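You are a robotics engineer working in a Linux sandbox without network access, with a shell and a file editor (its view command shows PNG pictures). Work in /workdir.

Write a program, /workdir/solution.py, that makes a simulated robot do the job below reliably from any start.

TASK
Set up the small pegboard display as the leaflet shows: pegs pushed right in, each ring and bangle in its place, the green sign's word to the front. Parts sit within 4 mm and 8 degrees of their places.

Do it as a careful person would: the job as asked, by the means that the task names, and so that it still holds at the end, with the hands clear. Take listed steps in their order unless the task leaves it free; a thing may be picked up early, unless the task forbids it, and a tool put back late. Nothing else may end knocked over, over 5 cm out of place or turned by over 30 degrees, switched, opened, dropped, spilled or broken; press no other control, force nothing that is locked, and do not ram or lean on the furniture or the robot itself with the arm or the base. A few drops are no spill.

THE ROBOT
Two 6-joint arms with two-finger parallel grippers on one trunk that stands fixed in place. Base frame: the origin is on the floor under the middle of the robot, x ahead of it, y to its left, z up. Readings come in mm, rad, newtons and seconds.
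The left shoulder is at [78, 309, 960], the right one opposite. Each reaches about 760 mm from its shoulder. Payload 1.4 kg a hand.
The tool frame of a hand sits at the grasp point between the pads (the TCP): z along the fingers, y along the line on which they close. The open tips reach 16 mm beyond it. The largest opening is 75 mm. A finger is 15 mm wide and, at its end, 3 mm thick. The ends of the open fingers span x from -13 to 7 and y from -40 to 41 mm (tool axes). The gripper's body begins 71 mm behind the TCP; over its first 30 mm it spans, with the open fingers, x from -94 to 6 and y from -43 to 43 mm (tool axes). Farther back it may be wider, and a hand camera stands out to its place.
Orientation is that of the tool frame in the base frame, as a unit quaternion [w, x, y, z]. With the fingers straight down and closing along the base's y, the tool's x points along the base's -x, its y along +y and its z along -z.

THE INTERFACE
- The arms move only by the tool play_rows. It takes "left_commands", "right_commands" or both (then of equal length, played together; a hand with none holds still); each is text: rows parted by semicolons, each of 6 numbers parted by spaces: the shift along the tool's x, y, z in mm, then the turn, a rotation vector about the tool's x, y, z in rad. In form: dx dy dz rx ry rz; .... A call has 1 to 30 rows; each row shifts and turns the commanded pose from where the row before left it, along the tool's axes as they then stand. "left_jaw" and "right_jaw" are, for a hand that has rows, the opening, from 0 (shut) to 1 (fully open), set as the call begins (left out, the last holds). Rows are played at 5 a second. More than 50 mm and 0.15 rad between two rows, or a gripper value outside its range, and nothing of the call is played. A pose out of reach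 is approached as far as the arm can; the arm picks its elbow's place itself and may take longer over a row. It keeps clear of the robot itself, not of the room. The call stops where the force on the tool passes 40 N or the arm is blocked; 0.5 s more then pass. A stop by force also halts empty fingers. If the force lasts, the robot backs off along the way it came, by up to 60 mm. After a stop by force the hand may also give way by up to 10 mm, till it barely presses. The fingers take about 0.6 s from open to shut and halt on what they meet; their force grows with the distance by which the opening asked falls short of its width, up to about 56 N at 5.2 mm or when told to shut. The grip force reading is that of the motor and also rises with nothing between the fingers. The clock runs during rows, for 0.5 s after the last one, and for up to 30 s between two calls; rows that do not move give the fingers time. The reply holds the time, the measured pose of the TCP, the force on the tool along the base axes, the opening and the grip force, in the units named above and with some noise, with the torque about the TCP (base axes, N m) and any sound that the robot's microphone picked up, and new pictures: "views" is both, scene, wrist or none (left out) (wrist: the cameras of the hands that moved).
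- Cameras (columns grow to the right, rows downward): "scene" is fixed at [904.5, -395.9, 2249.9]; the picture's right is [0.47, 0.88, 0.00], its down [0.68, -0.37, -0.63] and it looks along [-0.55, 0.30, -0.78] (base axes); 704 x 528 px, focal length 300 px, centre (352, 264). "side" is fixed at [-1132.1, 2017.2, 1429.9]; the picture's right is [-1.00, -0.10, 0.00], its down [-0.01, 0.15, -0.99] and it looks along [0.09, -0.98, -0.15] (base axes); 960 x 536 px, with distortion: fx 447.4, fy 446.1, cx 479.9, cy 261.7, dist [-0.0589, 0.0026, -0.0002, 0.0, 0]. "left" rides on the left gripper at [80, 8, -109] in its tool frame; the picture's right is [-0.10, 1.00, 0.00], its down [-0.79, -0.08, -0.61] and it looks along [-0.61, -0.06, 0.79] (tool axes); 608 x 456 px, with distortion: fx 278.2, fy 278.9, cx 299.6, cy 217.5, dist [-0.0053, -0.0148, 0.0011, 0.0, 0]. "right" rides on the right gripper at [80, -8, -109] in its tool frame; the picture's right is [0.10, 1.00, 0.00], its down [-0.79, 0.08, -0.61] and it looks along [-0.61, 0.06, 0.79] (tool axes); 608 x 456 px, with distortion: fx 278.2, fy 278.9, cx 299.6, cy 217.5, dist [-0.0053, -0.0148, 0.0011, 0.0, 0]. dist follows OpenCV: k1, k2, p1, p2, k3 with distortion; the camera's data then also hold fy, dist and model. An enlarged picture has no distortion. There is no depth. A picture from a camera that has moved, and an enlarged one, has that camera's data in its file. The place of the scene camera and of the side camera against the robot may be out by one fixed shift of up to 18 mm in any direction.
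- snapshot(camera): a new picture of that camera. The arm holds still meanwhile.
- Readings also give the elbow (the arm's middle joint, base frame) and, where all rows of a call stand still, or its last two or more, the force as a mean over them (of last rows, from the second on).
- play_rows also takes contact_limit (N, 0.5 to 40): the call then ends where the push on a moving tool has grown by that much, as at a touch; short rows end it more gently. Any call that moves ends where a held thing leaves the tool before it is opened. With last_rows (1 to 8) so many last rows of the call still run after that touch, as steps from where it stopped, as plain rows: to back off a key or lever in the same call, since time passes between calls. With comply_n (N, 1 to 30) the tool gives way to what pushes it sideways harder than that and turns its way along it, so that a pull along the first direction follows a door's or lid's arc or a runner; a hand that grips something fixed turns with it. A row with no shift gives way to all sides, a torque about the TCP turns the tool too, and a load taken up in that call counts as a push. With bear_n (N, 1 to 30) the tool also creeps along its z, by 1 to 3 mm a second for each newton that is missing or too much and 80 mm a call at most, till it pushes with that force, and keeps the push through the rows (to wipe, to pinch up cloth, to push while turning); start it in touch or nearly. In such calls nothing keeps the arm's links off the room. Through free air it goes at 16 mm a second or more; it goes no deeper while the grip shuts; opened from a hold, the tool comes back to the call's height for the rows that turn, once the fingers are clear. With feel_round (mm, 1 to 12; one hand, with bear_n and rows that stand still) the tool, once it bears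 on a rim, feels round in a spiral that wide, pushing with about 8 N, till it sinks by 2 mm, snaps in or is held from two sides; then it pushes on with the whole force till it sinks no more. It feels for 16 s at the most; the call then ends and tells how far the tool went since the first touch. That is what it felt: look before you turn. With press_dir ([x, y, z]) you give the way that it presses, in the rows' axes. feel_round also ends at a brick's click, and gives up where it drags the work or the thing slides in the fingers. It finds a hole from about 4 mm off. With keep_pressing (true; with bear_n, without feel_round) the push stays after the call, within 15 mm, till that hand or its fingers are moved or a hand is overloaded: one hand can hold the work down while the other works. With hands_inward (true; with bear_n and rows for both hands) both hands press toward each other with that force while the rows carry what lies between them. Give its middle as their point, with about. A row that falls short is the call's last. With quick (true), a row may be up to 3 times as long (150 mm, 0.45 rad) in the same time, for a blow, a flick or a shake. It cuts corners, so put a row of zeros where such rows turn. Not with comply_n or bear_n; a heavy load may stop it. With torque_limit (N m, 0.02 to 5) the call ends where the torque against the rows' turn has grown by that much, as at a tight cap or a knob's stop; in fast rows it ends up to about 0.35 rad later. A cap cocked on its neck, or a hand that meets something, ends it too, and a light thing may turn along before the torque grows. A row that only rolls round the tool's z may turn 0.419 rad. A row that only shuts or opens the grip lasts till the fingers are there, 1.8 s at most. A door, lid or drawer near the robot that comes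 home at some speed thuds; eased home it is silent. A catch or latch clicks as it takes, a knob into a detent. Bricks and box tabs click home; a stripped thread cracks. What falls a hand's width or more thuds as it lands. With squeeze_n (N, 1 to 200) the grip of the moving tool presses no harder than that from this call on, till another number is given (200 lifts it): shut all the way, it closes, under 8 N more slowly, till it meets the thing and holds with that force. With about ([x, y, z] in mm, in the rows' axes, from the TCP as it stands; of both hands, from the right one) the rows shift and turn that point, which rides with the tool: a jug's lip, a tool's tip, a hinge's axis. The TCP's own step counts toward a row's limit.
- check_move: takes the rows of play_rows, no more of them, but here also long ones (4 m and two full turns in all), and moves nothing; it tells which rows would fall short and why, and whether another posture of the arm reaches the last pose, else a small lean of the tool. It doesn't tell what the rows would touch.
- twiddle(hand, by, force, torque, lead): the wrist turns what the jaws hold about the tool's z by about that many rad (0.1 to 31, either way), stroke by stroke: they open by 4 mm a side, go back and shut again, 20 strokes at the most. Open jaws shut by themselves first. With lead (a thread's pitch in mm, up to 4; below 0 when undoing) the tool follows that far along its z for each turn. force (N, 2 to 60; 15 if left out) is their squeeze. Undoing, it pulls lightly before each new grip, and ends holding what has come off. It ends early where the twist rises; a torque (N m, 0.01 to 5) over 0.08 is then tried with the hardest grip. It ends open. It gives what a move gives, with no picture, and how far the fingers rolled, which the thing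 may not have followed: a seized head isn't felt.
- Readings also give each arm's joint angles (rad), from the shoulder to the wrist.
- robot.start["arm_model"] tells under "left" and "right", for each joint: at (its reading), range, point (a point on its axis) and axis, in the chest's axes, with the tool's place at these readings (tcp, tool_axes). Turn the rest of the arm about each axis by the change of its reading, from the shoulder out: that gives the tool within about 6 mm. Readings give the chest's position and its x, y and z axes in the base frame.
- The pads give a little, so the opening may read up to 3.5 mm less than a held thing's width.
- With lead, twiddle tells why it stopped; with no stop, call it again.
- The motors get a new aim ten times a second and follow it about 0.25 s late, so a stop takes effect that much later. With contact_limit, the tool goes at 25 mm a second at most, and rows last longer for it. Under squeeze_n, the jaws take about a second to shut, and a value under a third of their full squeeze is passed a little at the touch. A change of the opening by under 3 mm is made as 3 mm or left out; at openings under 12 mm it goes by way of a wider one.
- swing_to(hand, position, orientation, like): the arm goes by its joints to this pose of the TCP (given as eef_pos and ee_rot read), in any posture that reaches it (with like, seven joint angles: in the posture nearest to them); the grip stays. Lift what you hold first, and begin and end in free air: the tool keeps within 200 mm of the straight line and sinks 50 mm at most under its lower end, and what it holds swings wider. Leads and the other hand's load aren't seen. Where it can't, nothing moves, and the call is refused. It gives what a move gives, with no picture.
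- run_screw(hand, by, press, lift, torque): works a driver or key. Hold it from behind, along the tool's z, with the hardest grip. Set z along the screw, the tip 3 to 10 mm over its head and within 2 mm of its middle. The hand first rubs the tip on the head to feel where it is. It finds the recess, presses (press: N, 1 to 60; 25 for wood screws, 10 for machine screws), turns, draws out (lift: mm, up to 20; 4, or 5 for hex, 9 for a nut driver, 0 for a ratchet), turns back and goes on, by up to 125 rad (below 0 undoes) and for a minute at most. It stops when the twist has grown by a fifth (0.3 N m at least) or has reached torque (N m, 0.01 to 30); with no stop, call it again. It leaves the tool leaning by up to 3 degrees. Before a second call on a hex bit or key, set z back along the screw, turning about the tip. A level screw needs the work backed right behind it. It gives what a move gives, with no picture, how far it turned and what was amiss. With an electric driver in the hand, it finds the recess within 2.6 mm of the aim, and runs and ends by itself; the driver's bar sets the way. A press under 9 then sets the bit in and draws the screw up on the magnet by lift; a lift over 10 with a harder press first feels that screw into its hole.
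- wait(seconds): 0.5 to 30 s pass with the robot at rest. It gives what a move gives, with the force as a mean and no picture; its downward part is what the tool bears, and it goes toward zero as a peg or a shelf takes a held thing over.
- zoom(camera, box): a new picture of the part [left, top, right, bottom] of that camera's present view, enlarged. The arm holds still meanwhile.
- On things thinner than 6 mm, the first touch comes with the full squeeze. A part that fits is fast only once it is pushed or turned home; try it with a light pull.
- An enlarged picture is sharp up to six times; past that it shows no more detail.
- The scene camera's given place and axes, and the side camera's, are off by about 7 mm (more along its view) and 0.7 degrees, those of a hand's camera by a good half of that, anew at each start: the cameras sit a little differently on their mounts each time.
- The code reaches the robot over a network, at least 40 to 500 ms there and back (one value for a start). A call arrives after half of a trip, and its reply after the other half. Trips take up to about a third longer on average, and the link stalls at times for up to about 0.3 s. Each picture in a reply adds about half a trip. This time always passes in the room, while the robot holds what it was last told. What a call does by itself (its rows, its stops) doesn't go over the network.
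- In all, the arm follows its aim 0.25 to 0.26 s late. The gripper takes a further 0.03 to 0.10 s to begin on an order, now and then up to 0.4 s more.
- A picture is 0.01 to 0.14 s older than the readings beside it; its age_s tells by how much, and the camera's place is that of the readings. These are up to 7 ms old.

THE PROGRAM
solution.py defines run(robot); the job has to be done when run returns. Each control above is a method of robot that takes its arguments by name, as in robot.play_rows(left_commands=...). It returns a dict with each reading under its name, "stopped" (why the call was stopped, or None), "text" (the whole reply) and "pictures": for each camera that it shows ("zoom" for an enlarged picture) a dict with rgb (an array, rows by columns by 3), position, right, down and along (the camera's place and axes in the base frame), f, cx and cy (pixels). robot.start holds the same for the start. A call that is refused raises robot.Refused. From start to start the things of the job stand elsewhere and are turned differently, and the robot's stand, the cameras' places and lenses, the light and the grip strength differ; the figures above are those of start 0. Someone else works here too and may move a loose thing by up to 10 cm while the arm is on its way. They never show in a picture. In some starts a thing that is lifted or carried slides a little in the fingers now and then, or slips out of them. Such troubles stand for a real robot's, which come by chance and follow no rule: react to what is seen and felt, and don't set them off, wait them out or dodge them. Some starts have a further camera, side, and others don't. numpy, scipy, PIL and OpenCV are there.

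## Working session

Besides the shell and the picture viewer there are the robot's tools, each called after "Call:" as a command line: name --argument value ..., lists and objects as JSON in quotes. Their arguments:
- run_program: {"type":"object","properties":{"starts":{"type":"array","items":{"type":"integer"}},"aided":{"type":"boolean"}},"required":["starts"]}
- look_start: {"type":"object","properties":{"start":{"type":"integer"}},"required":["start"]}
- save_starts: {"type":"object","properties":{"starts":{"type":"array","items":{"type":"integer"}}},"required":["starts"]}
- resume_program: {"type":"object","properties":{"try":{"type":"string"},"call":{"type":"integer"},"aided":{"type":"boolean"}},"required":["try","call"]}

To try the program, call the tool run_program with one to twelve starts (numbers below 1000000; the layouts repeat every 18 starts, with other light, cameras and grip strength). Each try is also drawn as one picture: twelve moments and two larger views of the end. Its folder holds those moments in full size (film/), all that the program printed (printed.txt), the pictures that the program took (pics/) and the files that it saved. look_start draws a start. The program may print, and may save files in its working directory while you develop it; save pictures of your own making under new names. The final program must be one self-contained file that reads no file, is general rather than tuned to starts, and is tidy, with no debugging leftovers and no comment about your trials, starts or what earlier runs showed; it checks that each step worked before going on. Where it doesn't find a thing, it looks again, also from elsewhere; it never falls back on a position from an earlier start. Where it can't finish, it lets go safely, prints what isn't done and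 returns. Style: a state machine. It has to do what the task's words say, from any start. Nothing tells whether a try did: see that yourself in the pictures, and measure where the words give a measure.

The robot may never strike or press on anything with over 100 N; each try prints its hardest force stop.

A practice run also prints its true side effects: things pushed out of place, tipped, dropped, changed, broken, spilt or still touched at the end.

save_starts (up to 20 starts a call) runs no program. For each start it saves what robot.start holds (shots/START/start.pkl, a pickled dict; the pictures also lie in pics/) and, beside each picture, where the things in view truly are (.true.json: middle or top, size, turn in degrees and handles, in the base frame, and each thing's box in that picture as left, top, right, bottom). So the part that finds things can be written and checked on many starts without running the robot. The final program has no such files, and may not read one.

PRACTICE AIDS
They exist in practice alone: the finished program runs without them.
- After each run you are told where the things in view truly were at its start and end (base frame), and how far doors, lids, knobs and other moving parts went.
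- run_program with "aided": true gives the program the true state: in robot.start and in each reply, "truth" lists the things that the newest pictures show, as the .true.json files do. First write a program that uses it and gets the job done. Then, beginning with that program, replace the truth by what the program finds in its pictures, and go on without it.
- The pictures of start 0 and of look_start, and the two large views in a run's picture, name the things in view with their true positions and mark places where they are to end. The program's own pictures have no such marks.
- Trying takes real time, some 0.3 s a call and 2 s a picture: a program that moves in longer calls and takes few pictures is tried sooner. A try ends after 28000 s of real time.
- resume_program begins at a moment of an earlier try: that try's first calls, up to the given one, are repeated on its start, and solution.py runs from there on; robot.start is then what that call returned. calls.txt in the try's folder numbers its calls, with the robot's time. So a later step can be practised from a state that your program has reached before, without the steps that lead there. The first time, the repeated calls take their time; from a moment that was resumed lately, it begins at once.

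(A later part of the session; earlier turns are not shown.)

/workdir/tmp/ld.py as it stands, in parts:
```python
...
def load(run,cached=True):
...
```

```bash
cd /workdir; cat solution.py; cat dev/rec.py dev/tmpsurvey.py dev/tmplook.py dev/tmpx.py; cat runs/024_start11/printed.txt | tail -30; tail -5 runs/024_start11/calls.txt
```

```text
import sys,re; sys.path.insert(0,'/workdir/dev')
from tmpx import *
def run(robot):
  robot=Rec(robot); A,V,F,H=robot.load('/workdir/runs/023_start11/mark_in.pkl'); a=A['left']; r=A['right']
  try:
    r.take(robot.wait(seconds=.5)); Bd=a.pose@H; a.load=np.zeros((0,4))
    pegs=[t for t in robot.truth if t['name']=='display peg']; t=min(pegs,key=lambda t:t['centre'][1])
    P=fit(PEG,None,true_pose(t),V,(1,3,3,2,1,.1),3).pose; print(P[:3,3],P[:3,2]); hd=np.degrees(np.arctan2(P[1,2],P[0,2]))
    B=[zone(130,1200,-1000,1000,772),(Bd,BOARD.half),(true_pose(tru(robot,'display foot')),FOOT.half)]
    def grasp(P): return moved(hand(np.degrees(np.arctan2(P[1,2],P[0,2])),35),apply(P,[0,0,-21])+[0,0,3])@shift(0,0,-4)
    G=grasp(P); r.grip(30); print(r.clearance(r.solve(G),[]),r.room(r.solve(G)))
    r.go(moved(G,[0,0,50]),B); r.line(moved(G,[0,0,25])); v=close(r,P[:3,3],50)
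    f=fit(PEG,None,P,[v],(.5,3,3,3,.5,.1),4); show(v,[(PEG,f.pose)],'peg'); P=f.pose; print(P[:3,3],P[:3,2],f.support,tru(robot,'display peg',5)); G=grasp(P)
    r.line(G,step=8); print(r.settle(G,tolerance=1)); r.grip(0,rows=8); print('gap',r.gap); G=r.pose
    r.line(moved(G,[0,0,50])); K=inv(G)@P; K[1,3]=0; print('expect',K[:3,3],K[:3,2])
    v=close(r,apply(r.pose@K,[0,0,-10]),30); f=fit(PEG,None,r.pose@K,[v],(3,1.5,3,.5,4,1),4,frame=r.pose); show(v,[(PEG,f.pose)],'held'); K=inv(r.pose)@f.pose; print('held',K[:3,3],K[:3,2],f.support,f.spread)
    hole=HOLES[1,3]+[-9,0,0]
    def goal(d): return Bd@pose(p=hole+[d,0,0])@turn('y',90)@shift(0,0,-39)@inv(K)
    r.load=np.c_[apply(K,[[0,0,z] for z in(-30,-15,0,15,30)]),[8]*5]
    print(r.apart(r.solve(goal(17))),r.clearance(r.solve(goal(-30)),B))
    r.go(goal(-30),B,margin=10); r.line(goal(-8)); v=close(r,apply(Bd,hole),80); w=close(r,apply(Bd,hole),20)
    f=fit(BOARD,None,Bd,[v],(3,3,3,.5,1,1),4); Bd=f.pose; print(desc(Bd),f.support,f.spread); show(v,[(BOARD,Bd),(PEG,r.pose@K)],'hole'); show(w,[(BOARD,Bd),(PEG,r.pose@K)],'hole')
    print('settle',r.settle(goal(-3),apply(K,[0,0,39]),.5,30),apply(inv(Bd)@r.pose@K,[0,0,39])-hole)
    robot.mark('athole',(A,V,Bd,K))
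  finally:
    robot.save()
"development only: logs calls and saves state"
import pickle, time, io, numpy as np
np.set_printoptions(precision=2,suppress=True,linewidth=200)
class Rec:
    def __init__(s,robot):
        s.robot=robot; s.start=robot.start; s.Refused=robot.Refused; s.log=[]; s.n=0; s.truth=robot.start.get('truth')
    def __getattr__(s,name):
        if name.startswith('__'): raise AttributeError(name)
        f=getattr(s.robot,name)
        def g(**kw):
            s.n+=1; r=f(**kw)
            if r.get('truth'): s.truth=r['truth']
            s.log.append(dict(n=s.n,name=name,kw=kw,r={k:v for k,v in r.items() if k!='pictures'}))
            return r
        return g
    def save(s): pickle.dump(s.log,open('log.pkl','wb'))
    def mark(s,tag,state):
        class P(pickle.Pickler):
            def persistent_id(self,o): return 'robot' if o is s else None
        with open('mark_%s.pkl'%tag,'wb') as f: P(f).dump((s.n,s.start,state))
        print('MARK',tag,s.n)
    def load(s,path):
        class U(pickle.Unpickler):
            def persistent_load(self,o): return s
        s.n,s.start,state=U(open(path,'rb')).load(); return state
from core import *
SURVEY = {
    "right": [[-0.34, -0.23, 2.52, 0.54, 0.75, 1.67], [0.59, 0.58, 1.29, 0.74, 1.14, 1.46],
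              [1.01, 0.34, 1.33, 1.12, 1.49, 0.37], [0.29, 0.54, 1.17, 1.2, 1.81, -0.19],
              [0.88, 0.69, 0.84, 1.11, 1.96, -1.36], [0.56, 0.32, 1.38, 1.26, 2.06, -1.69],
              [1.35, -0.16, 2.02, 1.26, 2.31, -1.6], [1.34, -0.8, 2.34, 0.92, 2.13, -1.59],
              [1.1, 0.21, 2.22, 0.79, 2.3, -1.15], [1.24, 0.33, 2.3, -0.3, 2.42, -1.72],
              [0.72, 0.09, 2.54, -0.3, 2.03, -1.58], [0.4, -0.3, 2.2, 0.6, 1.57, 0.0]],
    "left": [[0.39, -0.24, 2.05, 0.85, 2.32, -1.57], [0.22, 0.09, 1.68, 1.29, 2.26, -1.71],
             [-0.62, 0.72, 0.9, 0.99, 1.86, -1.77], [-0.85, 0.55, 1.0, 1.27, 1.69, 0.12],
             [-0.16, 0.28, 1.16, 1.33, 1.53, 0.3], [-1.4, 0.34, 1.31, 1.33, 1.03, 1.41],
             [-0.87, 0.57, 1.12, 0.8, 1.27, 1.72], [-1.3, 0.21, 1.67, 1.27, 0.93, 1.53],
             [-1.12, 0.48, 2.11, -0.05, 0.72, 1.59], [-1.4, 0.1, 2.35, -0.2, 1.0, 1.3],
             [-1.32, -0.5, 2.25, 1.13, 0.77, 1.6], [-0.7, -0.5, 2.0, 0.9, 1.57, 0.0]]}
def zone(x0,x1,y0,y1,z1): return (shift((x0+x1)/2,(y0+y1)/2,(700+z1)/2),np.array([(x1-x0)/2,(y1-y0)/2,(z1-700)/2]))
UNSEEN=[zone(130,1200,-1000,1000,800),zone(200,830,150,500,990),zone(570,1200,-1000,1000,980)]
def park(a): return np.array([0.6*a.sign,-0.6,1.9,1.2,np.pi/2,0])
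from cal import *
from tmpsurvey import *
import pickle
def setup(robot):
    A={n:Arm(robot,n) for n in('left','right')}; A['left'].other=A['right']; A['right'].other=A['left']
    V=[];S=[]
    a=A['left']; a.line(moved(a.pose,[0,0,max(1,1025-a.pose[2,3])]))
    a.go(park(a),UNSEEN)
    for n in('right','left'):
        a=A[n]
        for q in SURVEY[n]:
            a.go(q,UNSEEN); a.rest(); a.take(robot.wait(seconds=0.5)); p=robot.snapshot(camera=n)['pictures'][n]
            V.append(View(a,p)); S.append(dict(arm=n,read=a.read,way=a.way,gap=a.gap,pic=p))
        a.go(park(a),UNSEEN)
    pickle.dump(dict(V=S,start=robot.start),open('survey.pkl','wb'))
    P,N=calibrate(V)
    c={n:(a.offset,a.play,a.flex,a.mount,a.base) for n,a in A.items()}; c.update(w=[v.wobble for v in V],P=P,N=N)
    pickle.dump(c,open('cal.pkl','wb'))
    return A,V
def viewpoint(a,P,az,el,dist,boxes):
    rng=np.random.default_rng(0); best=None; Ts=[];cost=[]
    for k in range(1500):
        d=rng.normal(0,1,3)*[10,8,40]*rng.uniform(0,2.5); u,v=rng.uniform(-.6,.6),rng.uniform(-.6,-.3)
        ray=turn('z',az+d[0])[:3,:3]@turn('y',el+d[1])[:3,:3]@[1,0,0]
        R=Rotation.align_vectors([ray],[unit(np.array([u,v,1]))])[0].as_matrix(); R=rot(ray*rng.uniform(-np.pi,np.pi))@R
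        Ts.append(pose(R,P-ray*max(150,dist+d[2]))@inv(a.mount)); cost.append(np.sum((d/[10,6,60])**2)+u*u)
    Q=a.solve(np.array(Ts)); ok=np.where(a.room(Q)>0.03)[0]; ok=ok[(a.clearance(Q[ok],boxes)>20)&(a.apart(Q[ok])>40)] if len(ok) else ok
    if len(ok)==0: return None
    return Q[ok[np.argmin(np.array(cost)[ok])]]
Z=[]
def zoom(a,P,half,tag=''):
    a.rest(); a.take(a.robot.wait(seconds=0.5))
    v=View(a,a.robot.start['pictures'][a.name]); u=v.project(P); s=min(227,max(38,half*278/apply(inv(v.pose),P)[2]))
    c=np.clip(u,[s*4/3,s],[608-s*4/3,456-s])
    p=a.robot.zoom(camera=a.name,box=[int(x) for x in np.r_[c-[s*4/3,s],c+[s*4/3,s]].clip(0)])['pictures']['zoom']
    Z.append(dict(arm=a.name,read=a.read,way=a.way,gap=a.gap,pic=p,tag=tag)); pickle.dump(Z,open('zooms.pkl','wb'))
    cv2.imwrite('z%02d_%s.png'%(len(Z)-1,tag),p['rgb'][...,::-1])
    return View(a,p)
def tpose(t): return moved(turn('z',t['yaw']),t['centre'])
import sys; sys.path.insert(0,'/workdir/tmp')
from rec import *
from tmplook import *
from see import *
from draw import draw,sheet
def snap(a):
    a.rest(); a.take(a.robot.wait(seconds=0.5)); return View(a,a.robot.snapshot(camera=a.name)['pictures'][a.name])
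def close(a,P,half):
    a.rest(); a.take(a.robot.wait(seconds=0.5))
    v=View(a,a.robot.start['pictures'][a.name]); u=v.project(P); s=min(227,max(38,half*278/apply(inv(v.pose),P)[2]))
    c=np.clip(u,[s*4/3,s],[608-s*4/3,456-s])
    return View(a,a.robot.zoom(camera=a.name,box=[int(x) for x in np.r_[c-[s*4/3,s],c+[s*4/3,s]].clip(0)])['pictures']['zoom'])
NO=[0]
def show(v,items,tag):
    cv2.imwrite('v%02d_%s.png'%(NO[0],tag),draw(v,items)); NO[0]+=1
def extra(r): return [x for x in r['text'].split('\n') if not x.startswith(('clock','left','right','chest','head'))]
def tru(robot,n,k=0): return [t for t in robot.truth if t['name']==n][k]
def desc(T): return '%s yaw %.2f up %s'%(T[:3,3],yaw_of(T),T[:3,2]*57.3)
def centred(G,T,normal):
    "pose in the tool frame of a flat thing squeezed between the pads"
    H=inv(G)@T; n=H[:3,normal]*np.sign(H[1,normal]); R=rot(np.cross(n,[0,1,0])); H=pose(R)@H
    H[1,3]=0; return H
def about(p,T): return pose(p=p)@T@pose(p=-np.array(p,float))
SH={'display foot':(FOOT,turn('z',90)),'small pegboard':(BOARD,turn('z',90)),'ring shelf':(SHELF,turn('z',90)),'display peg':(PEG,turn('z',90)@turn('y',90)),'ring cone':(CONE,np.eye(4)),'wide band ring':(RING,np.eye(4)),'resin bangle':(BANGLE,np.eye(4))}
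def true_pose(t): return moved(turn('z',t['yaw'])@SH[t['name']][1],t['centre'])
def align(robot,A,V):
    "practice only: puts the calibrated frame onto the true one"
    def shove(L):
        for a in A.values(): a.base=L@a.base
        for v in V: v.place()
    t=tru(robot,'display foot'); T=true_pose(t)
    f=max([fit(FOOT,None,moved(T,[x,y,0]),V,(10,10,5,1,1,3),14) for x in(-10,10) for y in(-10,10)],key=lambda f:f.support); shove(T@inv(f.pose))
    src=[];dst=[]
    for t in robot.truth:
        f=fit(SH[t['name']][0],None,true_pose(t),V,(5,5,5,2,2,2),5)
        if f.support>.6: src.append(f.pose[:3,3]); dst.append(np.array(t['centre'])+[0,0,.5*(t['name'] in('ring shelf','wide band ring','small pegboard'))])
    src=np.array(src);dst=np.array(dst); R=Rotation.align_vectors(dst-dst.mean(0),src-src.mean(0))[0].as_matrix(); L=pose(R,dst.mean(0)-R@src.mean(0)); shove(L)
    print('aligned',len(src),np.std(apply(L,src)-dst,0))
[305.82 -64.89 759.15] [ 0.98  0.17 -0.01]
-35.55142222840675 0.5371305407857236
Traceback (most recent call last):
  File "solution.py", line 12, in run
    r.go(moved(G,[0,0,50]),B); r.line(moved(G,[0,0,25])); v=close(r,P[:3,3],50)
    ~~~~^^^^^^^^^^^^^^^^^^^^^
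  File "/workdir/dev/core.py", line 440, in go
    raise Trouble("the %s arm was stopped on its way" % self.name)
core.Trouble: the right arm was stopped on its way
133 247.0 s wait
134 247.3 s zoom
135 248.7 s wait
136 251.1 s play_rows
137 253.5 s play_rows
```

```bash
cd /workdir; python -c "
import pickle
L=pickle.load(open('runs/024_start11/log.pkl','rb'))
for l in L: print(l['n'],l['name'],l['r']['stopped']); print(l['r']['text'][:1500])
"; ls runs/024_start11 runs/024_start11/film; cat tmp/draw.py tmp/ld.py; cat tmp/exp_insert.py tmp/exp_board.py
```

```text
135 wait None
clock: 248.7
left_eef_pos: [444.2, 32.5, 969.6]
left_ee_rot: [0.307, 0.567, 0.697, -0.313]
left_force: [0.7, -0.8, 0.8]
left_mean force: [1.37, -0.53, 1.11]
left_wrist_torque: [-0.18, -0.04, 0.09]
left_finger_gap: 17.8
left_gripper_force: 58.1
left_joint angles: [0.407, 0.407, 0.0, 1.538, 0.648, 0.805, -0.735]
left_elbow: [174.0, 250.9, 1202.9]
right_eef_pos: [303.1, -107.4, 921.0]
right_ee_rot: [0.359, 0.095, 0.873, 0.317]
right_force: [-0.4, -0.5, -0.1]
right_mean force: [-0.22, -0.06, 0.59]
right_wrist_torque: [-0.03, 0.0, 0.0]
right_finger_gap: 75.0
right_gripper_force: 0.1
right_joint angles: [0.532, -0.461, 0.0, 2.77, -0.164, 1.501, 0.787]
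right_elbow: [-23.9, -349.1, 1197.0]
chest position: [-0.1, -0.1, 960.1]
chest axes: [[1.0, 0.0, 0.0], [0.0, 1.0, 0.0], [0.0, 0.0, 1.0]]
head pan, tilt: [-0.037, 1.101]
136 play_rows None
clock: 251.1
left_eef_pos: [444.2, 32.5, 969.6]
left_ee_rot: [0.307, 0.567, 0.697, -0.313]
left_force: [0.9, -0.9, 0.9]
left_mean force: [1.35, -0.71, 0.73]
left_wrist_torque: [-0.15, 0.03, 0.05]
left_finger_gap: 17.8
left_gripper_force: 58.1
left_joint angles: [0.407, 0.407, 0.0, 1.538, 0.648, 0.805, -0.735]
left_elbow: [174.0, 250.9, 1202.9]
right_eef_pos: [303.1, -107.4, 920.9]
right_ee_rot: [0.358, 0.095, 0.873, 0.317]
right_force: [0.3, -0.7, 1.1]
right_mean force: [-0.37, -0.43, 1.02]
right_wrist_torque: [0.01, 0.04, 0.01]
right_finger_gap: 30.4
right_gripper_force: 0.1
right_joint angles: [0.532, -0.461, 0.0, 2.77, -0.164, 1.501, 0.787]
right_elbow: [-23.9, -349.1, 1197.0]
right joints allow a turn about the tool's z of: [1.222, -2.967]
chest position: [-0.1, -0.1, 960.1]
chest axes: [[1.0, 0.0, 0.0], [0.0, 1.0, 0.0], [0.0, 0.0, 1.0]]
head pan, tilt: [-0.037, 1.101]
137 play_rows None
clock: 253.5
left_eef_pos: [444.2, 32.5, 969.6]
left_ee_rot: [0.307, 0.567, 0.697, -0.313]
left_force: [1.5, 0.1, 0.1]
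left_wrist_torque: [-0.12, -0.01, 0.08]
left_finger_gap: 17.8
left_gripper_force: 58.2
left_joint angles: [0.407, 0.407, 0.0, 1.538, 0.648, 0.805, -0.735]
left_elbow: [174.0, 250.9, 1202.9]
right_eef_pos: [275.1, -59.6, 830.1]
right_ee_rot: [0.312, -0.059, 0.945, 0.082]
right_force: [-1.4, -3.2, 1.0]
right_wrist_torque: [0.11, 0.02, 0.02]
right_finger_gap: 30.4
right_gripper_force: 0.0
right_joint angles: [0.942, 0.068, 0.0, 2.496, 0.019, 1.936, 0.71]
right_elbow: [82.1, -269.1, 1223.0]
right hand out of reach, approached as far as the arm can: row 8 (row 8: the arm would meet the robot's body; short by 6.0 mm and 0.035 rad)
right joints allow a turn about the tool's z of: [1.396, 0.0]
chest position: [-0.1, -0.1, 960.1]
chest axes: [[1.0, 0.0, 0.0], [0.0, 1.0, 0.0], [0.0, 0.0, 1.0]]
head pan, tilt: [-0.037, 1.101]
runs/024_start11:
calls.txt
film
film.png
log.pkl
pics
printed.txt
solution.py

runs/024_start11/film:
00_214s.png
01_214s.png
02_226s.png
03_226s.png
04_226s.png
05_238s.png
06_238s.png
07_251s.png
08_251s.png
09_251s.png
10_254s.png
11_254s.png
from rect import *
from see import *
def draw(v,items,crop=None,scale=1,boxes=()):
    im=v.rgb[...,::-1].copy(); off=np.zeros(2)
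    if crop is not None:
        c=v.project(crop[0]); h=crop[1]*v.f[0]/np.linalg.norm(np.array(crop[0])-v.eye); scale=228/h; off=c-[h*4/3,h]
    im=cv2.warpAffine(im,np.array([[scale,0,-off[0]*scale],[0,scale,-off[1]*scale]]),(608,456),flags=cv2.INTER_CUBIC)
    for sh,T in items:
        p,px,n,b=outline(sh,T,v,boxes)
        for u,bb in zip((px-off)*scale,b): cv2.circle(im,(int(u[0]*8),int(u[1]*8)),8,(0,0,255) if bb else (0,255,0),-1,cv2.LINE_AA,3)
    return im
def sheet(ims,cols=3,out='m.png',s=1):
    ims=list(ims)+[0*ims[0]]*(-len(ims)%cols)
    im=np.vstack([np.hstack(ims[i:i+cols]) for i in range(0,len(ims),cols)]); cv2.imwrite(out,cv2.resize(im,None,fx=s,fy=s,interpolation=cv2.INTER_AREA))
def P(x,y,z,yaw=0): return moved(turn('z',yaw),[x,y,z])
import sys,pickle,time; sys.path.insert(0,'/workdir/dev')
from cal import *
np.set_printoptions(precision=2,suppress=True,linewidth=200)
def load(run,cached=True):
    import os
    D=pickle.load(open(run+'/survey.pkl','rb'))
    class R: start=D['start']
    A={n:Arm(R,n) for n in('left','right')}; A['left'].other=A['right']; A['right'].other=A['left']
    V=[]
    for v in D['V']:
        a=A[v['arm']]; a.read,a.way,a.gap=v['read'],v['way'],v['gap']; V.append(View(a,v['pic']))
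    if cached and os.path.exists(run+'/cal.pkl'):
        c=pickle.load(open(run+'/cal.pkl','rb'))
        for n,a in A.items(): a.offset,a.play,a.flex,a.mount,a.base=c[n]
        for v,w in zip(V,c['w']): v.wobble=w; v.place()
        return A,V,D,c['P'],c['N']
    P,N=calibrate(V)
    c={n:(a.offset,a.play,a.flex,a.mount,a.base) for n,a in A.items()}; c.update(w=[v.wobble for v in V],P=P,N=N)
    pickle.dump(c,open(run+'/cal.pkl','wb'))
    return A,V,D,P,N
if __name__=='__main__':
  for run in sys.argv[1:]:
    t=time.time(); A,V,D,P,N=load(run,False); print(run,round(time.time()-t),len(P),N)
    for n,a in A.items():
        m0=Arm(a.robot,n).mount; d=inv(m0)@a.mount
        print(' ',n,np.degrees(a.offset),'play',a.play*1000,'flex',a.flex*1000,'mount',a.mount[:3,3]-m0[:3,3],np.degrees(log(d[:3,:3])),'base',(inv(a.stand)@a.base)[:3,3],np.degrees(log(a.base[:3,:3])),'\n    wob',np.std([v.wobble for v in V if v.arm is a],0)*1000)
    h,e=np.histogram(P[:,2],np.arange(730,790,2)); print(' ',dict(zip(e.tolist(),h.tolist())))
import sys,re; sys.path.insert(0,'/workdir/dev')
from tmpx import *
def run(robot):
  robot=Rec(robot); A,V,F,H0,H=robot.load('/workdir/runs/022_start11/mark_hover.pkl'); a=A['left']; r=A['right']
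  try:
    F=moved(turn('z',yaw_of(F)),[F[0,3],F[1,3],757.3]); vx=np.array([-9,130,-117.5]); corner=np.array([8.25-9.3,130.7,17]); tip=apply(H,vx)
    def at(d,al,be): return F@pose(p=corner+d)@turn('x',-al)@turn('y',-be)@pose(p=-vx)@inv(H)
    def rep(tag):
        T=inv(F)@a.pose@H; t=tru(robot,'small pegboard'); f=tru(robot,'display foot')
        print(tag,apply(T,vx)-corner,np.degrees(log(T[:3,:3])),'F',a.force,'lag',(a.lag*1000).round(0),t['centre'],t['tilt'],t['foot_top_z'],f['centre'],extra(a.reply))
    G=at([4,-5,8],3,10); a.line(G); print(a.settle(G,tip,1.5,100)); rep('hover')
    a.line(at([4,-5,-8],3,10),step=3,learn=0); rep('down')
    a.forces['press']=(tip,F[:3,:3]@[-1.5,1.5,-1.5]); a.send(a.spaced([a.aim(a.to_read(a.solve(at([0,0,-8],3,10))))],3)); rep('side')
    for d,al,be in((-9,3,7),(-11,3,4),(-13,3,2),(-14,3,0),(-15,2,0),(-17,1,0),(-22,0,0),(-30,0,0)):
        a.send(a.spaced([a.aim(a.to_read(a.solve(at([0,0,d],al,be))))],4)); rep((d,al,be))
    a.forces['press']=(tip,np.array([0,0,0.])); a.send(a.spaced([a.aim(a.to_read(a.solve(at([0,0,-40],0,0))))],4)); rep('end')
    a.forces={'press':(np.zeros(3),np.array([0,0,-15.]))}; a.rest(); rep('press')
    a.forces={}; a.rest(); rep('free'); show(close(r,apply(F,[8,-40,50]),130),[],'in')
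    robot.mark('in',(A,V,F,H))
  finally:
    robot.save()
import sys,re; sys.path.insert(0,'/workdir/dev')
from tmpx import *
def run(robot):
  robot=Rec(robot); O={}
  try:
    A,V=setup(robot); robot.mark('cal',(A,V)); off=np.zeros(3)
    t=tru(robot,'display foot'); F=fit(FOOT,None,moved(turn('z',t['yaw']+90),t['centre']),V,(10,10,5,1,1,3),14).pose; off=F[:3,3]-t['centre']; print(off)
    def guess(n,dy,k=0): t=tru(robot,n,k); return moved(turn('z',t['yaw']+dy),t['centre']+off)
    f=fit(BOARD,None,guess('small pegboard',90),V,(10,10,5,2,2,3),10); Bd=f.pose; print(desc(Bd),f.support,f.spread)
    sheet([draw(V[i],[(BOARD,Bd)]) for i in(2,6,8,12,13,16)],out='board.png')
    B=[zone(130,1200,-1000,1000,795),(Bd,BOARD.half)]
    a=A['left']; r=A['right']
    G=Bd@shift(0,20,117.5-14)@hand(-90,50); print(a.solve(G))
    a.grip(60); a.go(moved(G,[0,0,55]),B); a.line(moved(G,[0,0,35])); v=snap(a)
    f=fit(BOARD,None,Bd,[v],(5,5,.3,.1,.1,1),4); show(v,[(BOARD,f.pose)],'board'); print(desc(f.pose),f.support,f.spread,tru(robot,'small pegboard')); Bd=f.pose
    G=Bd@shift(0,20,117.5-14)@hand(-90,50)
    a.line(G); print(a.settle(G,tolerance=1.5)); a.grip(0,rows=8); print('gap',a.gap,a.reply['left_gripper_force'])
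    G=a.pose; H=centred(G,Bd,0); a.forces['weight']=(H[:3,3],np.array([0,0,5.7])); a.load=box_balls((H,BOARD.half),15)
    for dz in (10,25,60):
        a.line(moved(G,[0,0,dz]),step=8,learn=0); a.take(robot.wait(seconds=1)); print(dz,a.pose[:3,3]-G[:3,3],a.force,a.reply['left_wrist_torque'],a.lag*1000,a.gap,tru(robot,'small pegboard'))
    robot.mark('lifted',(A,V,F,H,off))
    a.line(moved(G,[0,0,75]))
    goal=F@shift(8.25,0,17-26+117.5); B=[zone(130,1200,-1000,1000,790)]
    a.go(moved(goal,[0,0,60])@inv(H),B,step=25,upright=H[:3,2],margin=8); a.line(moved(goal,[0,0,45])@inv(H))
    print(desc(a.pose@H),tru(robot,'small pegboard'),tru(robot,'display foot'),a.lag*1000,a.bias*1000,a.force)
    B+=[(a.pose@H,BOARD.half)]; vs=[]
    for az,el,d in((80,25,300),(20,25,330)):
        q=viewpoint(r,apply(F,[8,-40,30]),az,el,d,B); r.go(q,B); vs.append(close(r,apply(F,[8,-40,50]),130))
    F=guess('display foot',90); f=fit(FOOT,None,F,vs,(5,5,1,.2,.2,2),4,[(a.pose@H,BOARD.half)]); F=f.pose; print(desc(F),f.support,f.spread)
    f=fit(BOARD,None,a.pose@H,vs,(5,5,5,2,2,2),4); print(desc(f.pose),f.support,f.spread)
    for v in vs: show(v,[(FOOT,F),(BOARD,f.pose)],'hover')
    robot.mark('hover',(A,V,F,H,off,inv(a.pose)@f.pose))
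  finally:
    robot.save(); pickle.dump(O,open('O.pkl','wb'))
```

View /workdir/start0/pics/000_side.png

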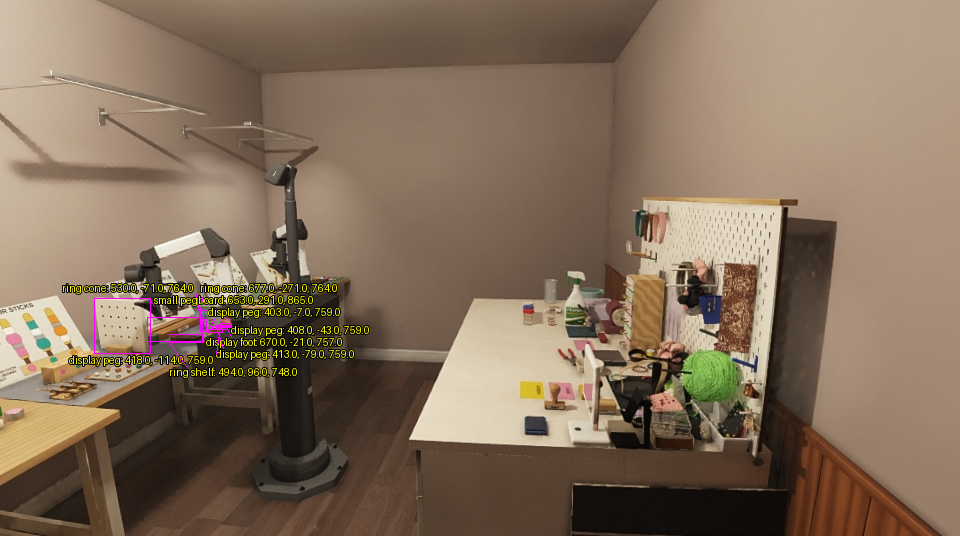

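```bash
cd /workdir; ls runs/022_start11 runs/022_start11/pics | head -80; cat tmp/ortho.py tmp/rect.py tmp/mont.py; ls shots shots/0 shots/0/pics
```

```text
runs/022_start11:
O.pkl
cal.pkl
calls.txt
film
film.png
log.pkl
mark_cal.pkl
mark_hover.pkl
pics
printed.txt
solution.py
survey.pkl
v00_hover.png
v01_hover.png

runs/022_start11/pics:
000_left.json
000_left.png
000_right.json
000_right.png
000_scene.json
000_scene.png
000_side.json
000_side.png
008_right.json
008_right.png
013_right.json
013_right.png
018_right.json
018_right.png
023_right.json
023_right.png
028_right.json
028_right.png
033_right.json
033_right.png
038_right.json
038_right.png
043_right.json
043_right.png
048_right.json
048_right.png
053_right.json
053_right.png
058_right.json
058_right.png
063_right.json
063_right.png
070_left.json
070_left.png
075_left.json
075_left.png
080_left.json
080_left.png
085_left.json
085_left.png
090_left.json
090_left.png
095_left.json
095_left.png
100_left.json
100_left.png
105_left.json
105_left.png
109_left.json
109_left.png
114_left.json
114_left.png
119_left.json
119_left.png
124_left.json
124_left.png
140_zoom.json
140_zoom.png
145_zoom.json
145_zoom.png
from ld import *
import json
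run=sys.argv[1]; z=float(sys.argv[2]); A,V,D,P,N=load(run)
x0,x1,y0,y1=150,830,-450,450
g=ground(x0,x1,y0,y1,0.7,z); acc=[];W=[]
for v in V:
    im=v.sample(v.rgb,g).astype(np.float32); d=np.linalg.norm(g-v.eye,axis=-1); st=(v.eye[2]-z)/d
    w=(v.sample(v.free(5),g)>250)*st**12/d**2
    acc.append(im*w[...,None]);W.append(w)
im=(np.sum(acc,0)/(np.sum(W,0)[...,None]+1e-30)).astype(np.uint8)[...,::-1].copy()
def px(p): return (int(round((p[1]-y0)/0.7*8)),int(round((p[0]-x0)/0.7*8)))
for t in D['start']['truth']:
    c=np.array(t['centre']); s=t['size']
    if t['name'] in('resin bangle','wide band ring','ring cone'): cv2.circle(im,px(c),int(s[0]/2/.7*8),(0,255,0),1,cv2.LINE_AA,3)
    else:
        if t['name']=='display peg': s=[18,78]
        R=turn('z',t['yaw'])[:3,:3]; pts=[px(c+R@[a*s[0]/2,b*s[1]/2,0]) for a,b in((1,1),(1,-1),(-1,-1),(-1,1))]
        cv2.polylines(im,[np.array(pts)],True,(0,255,0),1,cv2.LINE_AA,3)
cv2.imwrite('m.png',im[::-1,::-1])
from ld import *
def zooms(run):
    A,V,D,P,N=load(run); out={}
    for i,z in enumerate(pickle.load(open(run+'/zooms.pkl','rb'))):
        a=A[z['arm']]; a.read,a.way,a.gap=z['read'],z['way'],z['gap']; out[z['tag']+('' if z['tag'] not in out else str(i))]=View(a,z['pic'])
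    return out,V,D
def rect(v,o,ex,ey,w,h,W=640,H=420,step=10):
    s=max(w/W,h/H); u,t=np.meshgrid((np.arange(W)-W/2)*s,(H/2-np.arange(H))*s)
    im=v.sample(v.rgb,np.array(o)+u[...,None]*np.array(ex)+t[...,None]*np.array(ey))[...,::-1].copy()
    im=(255*(im/255.)**0.7).astype(np.uint8)
    for k in range(-40,41):
        x=int(round(W/2+k*step/s)); y=int(round(H/2-k*step/s)); ov=im.copy()
        cv2.line(ov,(x,0),(x,H),(0,255,255)); cv2.line(ov,(0,y),(W,y),(0,255,255)); im=cv2.addWeighted(ov,.3,im,.7,0)
        if k%2==0: cv2.putText(im,str(k*step),(x+1,10),0,.35,(255,255,255)); cv2.putText(im,str(k*step),(0,y-1),0,.35,(255,255,255))
    return im
def ax(deg): return np.array([np.cos(np.radians(deg)),np.sin(np.radians(deg)),0])
if __name__=='__main__':
    Z,V,D=zooms('../runs/012_start21'); Y,_,_=zooms('../runs/013_start21')
    ims=[rect(Z['foot'],[584,124,774],ax(-89),ax(1),320,150),
     rect(Z['peg'],[398,55,759],ax(-14),ax(76),90,50,step=5),
     rect(Y['shelf'],[393,280,757],ax(-2),ax(88),150,60,step=5),
     rect(Y['shelfside'],[393,255,748],ax(-2),UP,150,40,step=5),
     rect(Y['sign'],[575,350,785],ax(0),ax(90),170,60,step=5),
     rect(Z['cone'],[650,-69,764],ax(-80),UP,60,60,step=5),
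     rect(Z['ring'],[562,-120,749],ax(0),ax(90),34,34,step=2),
     rect(Z['bangle'],[363,-186,756],ax(0),ax(90),90,90,step=5),
     rect(Z['foot2'],[584,240,774],ax(-89),ax(1),120,80,step=5)]
    cv2.imwrite('m.png',np.vstack([np.hstack(ims[i:i+3]) for i in(0,3,6)]))
import sys,cv2,numpy as np
def mont(files,out,cols=3,scale=1.0):
    ims=[cv2.imread(f) for f in files]
    h=max(i.shape[0] for i in ims); w=max(i.shape[1] for i in ims)
    rows=(len(ims)+cols-1)//cols
    M=np.zeros((rows*h,cols*w,3),np.uint8)
    for k,i in enumerate(ims):
        i=i.copy()
        cv2.putText(i,files[k][-28:],(4,14),0,0.45,(0,255,255),1)
        M[k//cols*h:k//cols*h+i.shape[0],k%cols*w:k%cols*w+i.shape[1]]=i
    if scale!=1: M=cv2.resize(M,None,fx=scale,fy=scale,interpolation=cv2.INTER_AREA if scale<1 else cv2.INTER_CUBIC)
    cv2.imwrite(out,M)
if __name__=='__main__':
    mont(sys.argv[4:],sys.argv[1],int(sys.argv[2]),float(sys.argv[3]))
shots:
0
1
10
11
12
13
14
15
16
17
2
3
4
5
6
7
8
9

shots/0:
pics
start.pkl

shots/0/pics:
000_left.json
000_left.png
000_left.true.json
000_right.json
000_right.png
000_right.true.json
000_scene.json
000_scene.png
000_scene.true.json
000_side.json
000_side.png
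000_side.true.json
```

View /workdir/runs/024_start11/film/11_254s.png

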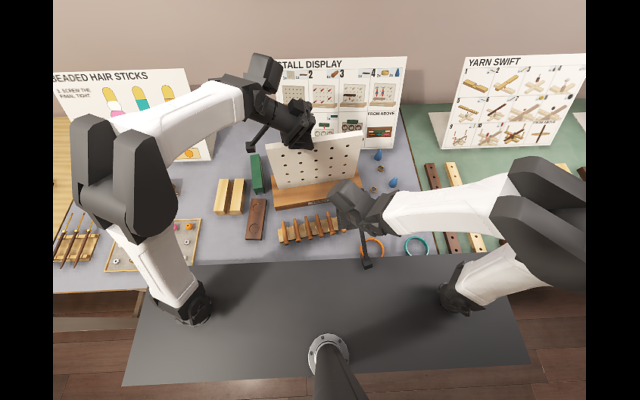

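```bash
cd /workdir/tmp; for r in 022_start11 011_start0 011_start10 014_start8; do python ortho.py ../runs/$r 750; cp m.png o_$r.png; done; python mont.py m.png 2 0.7 o_022_start11.png o_011_start0.png o_011_start10.png o_014_start8.png; cd ..; python - <<'E'
import json,glob
for s in range(18):
    T={}
    for f in glob.glob(f'shots/{s}/pics/*.true.json'):
        d=json.load(open(f))
        for t in (d if isinstance(d,list) else d.get('things',d)):
            T[(t['name'],tuple(t['centre']))]=t
    o={}
    for (n,c),t in T.items(): o.setdefault(n.split()[-1],[]).append((int(c[0]),int(c[1]))+((int(t['yaw']),) if n.split()[-1] in('foot','pegboard','shelf','peg','sign') else ()))
    o['peg']=[min(o['peg'],key=lambda p:p[1]),max(o['peg'],key=lambda p:p[1])]
    print(s,' '.join(k+str(sorted(o[k])).replace(' ','') for k in sorted(o)))
E
```

```text
0 bangle[(391,-342),(410,-230),(495,-332)] cone[(530,-71),(677,-271)] foot[(670,-21,-86)] peg[(397,30,-82),(423,-150,-82)] pegboard[(653,291,-4)] ring[(546,-162),(608,-239)] shelf[(494,96,-1)]
1 bangle[(245,-248),(261,-125),(354,-230)] cone[(520,-166),(571,-87)] foot[(466,83,-92)] peg[(278,168,-79),(314,-11,-79)] pegboard[(473,362,-4)] ring[(435,-106),(492,-260)] shelf[(289,294,-79)]
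2 bangle[(241,-340),(254,-224),(379,-351)] cone[(363,-117),(576,-241)] foot[(519,-43,-78)] peg[(234,-121,-101),(269,58,-101)] pegboard[(476,272,-2)] ring[(458,-340),(471,-266)] shelf[(277,146,-19)]
3 bangle[(363,-186),(370,-80),(480,-200)] cone[(650,-69),(690,24)] foot[(584,124,-89)] peg[(390,21,-104),(433,198,-104)] pegboard[(555,430,-2)] ring[(562,-120),(607,-119)] shelf[(393,280,-2)]
4 bangle[(354,-234),(360,-340),(472,-347)] cone[(481,-88),(695,-366)] foot[(600,-35,-83)] peg[(377,47,-88),(383,-135,-88)] pegboard[(452,271,-11)] ring[(593,-298),(645,-292)] shelf[(418,152,6)]
5 bangle[(335,-177),(378,-296),(479,-297)] cone[(624,-293),(679,-139)] foot[(564,16,-95)] peg[(348,-67,-101),(381,112,-101)] pegboard[(491,305,-10)] ring[(528,-191),(609,-221)] shelf[(397,194,1)]
6 bangle[(197,-209),(209,-103),(333,-235)] cone[(466,-158),(543,-196)] foot[(491,55,-81)] peg[(219,183,-83),(240,2,-83)] pegboard[(424,368,3)] ring[(359,-157),(427,-241)] shelf[(233,263,5)]
7 bangle[(183,-313),(193,-197),(309,-327)] cone[(527,10),(555,-271)] foot[(430,-25,-90)] peg[(236,-96,-93),(246,86,-93)] pegboard[(458,286,4)] ring[(396,-254),(428,-355)] shelf[(282,156,180)]
8 bangle[(243,-214),(264,-113),(360,-230)] cone[(594,-12),(610,55)] foot[(494,85,-93)] peg[(305,160,-72),(363,-13,-72)] pegboard[(355,362,-5)] ring[(482,-111),(570,-138)] shelf[(312,242,-12)]
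9 bangle[(296,-216),(298,-339),(404,-330)] cone[(404,-136),(649,-124)] foot[(536,-16,-95)] peg[(289,-121,-102),(328,57,-102)] pegboard[(534,299,5)] ring[(494,-295),(622,-236)] shelf[(344,154,-24)]
10 bangle[(410,-238),(419,-344),(528,-333)] cone[(478,-143),(765,-251)] foot[(660,-60,95)] peg[(410,-70,-127),(519,76,-127)] pegboard[(541,263,-12)] ring[(545,-156),(711,-288)] shelf[(440,164,-3)]
11 bangle[(209,-289),(210,-152),(321,-277)] cone[(440,-259),(557,-225)] foot[(450,3,-82)] peg[(274,115,-80),(305,-65,-80)] pegboard[(411,299,-1)] ring[(421,-189),(506,-228)] shelf[(329,209,176)]
12 bangle[(346,-184),(350,-294),(465,-290)] cone[(507,18),(567,-84)] foot[(670,26,89)] peg[(347,87,-84),(365,-94,-84)] pegboard[(516,324,-8)] ring[(575,-160),(664,-198)] shelf[(325,212,-88)]
13 bangle[(344,-248),(348,-147),(466,-233)] cone[(643,-183),(648,47)] foot[(545,76,-90)] peg[(341,158,-88),(347,-24,-88)] pegboard[(480,362,0)] ring[(639,-243),(639,-95)] shelf[(388,248,15)]
14 bangle[(295,-198),(312,-89),(415,-190)] cone[(406,16),(661,150)] foot[(528,126,-93)] peg[(319,19,-99),(346,200,-99)] pegboard[(484,414,-18)] ring[(502,-98),(595,-137)] shelf[(318,287,3)]
15 bangle[(246,-168),(248,-290),(369,-282)] cone[(429,93),(514,-235)] foot[(552,-13,-86)] peg[(286,-79,-106),(335,97,-106)] pegboard[(453,301,5)] ring[(456,-198),(519,-312)] shelf[(273,216,-5)]
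16 bangle[(356,-77),(368,-195),(462,-171)] cone[(538,141),(679,-101)] foot[(652,99,-95)] peg[(350,42,-116),(431,205,-116)] pegboard[(476,404,-8)] ring[(591,-129),(617,-209)] shelf[(455,299,2)]
17 bangle[(402,-394),(411,-272),(522,-394)] cone[(513,-134),(744,-327)] foot[(674,-109,-72)] peg[(399,-182,-105),(445,-5,-105)] pegboard[(643,222,-9)] ring[(654,-309),(699,-384)] shelf[(424,141,9)]
```

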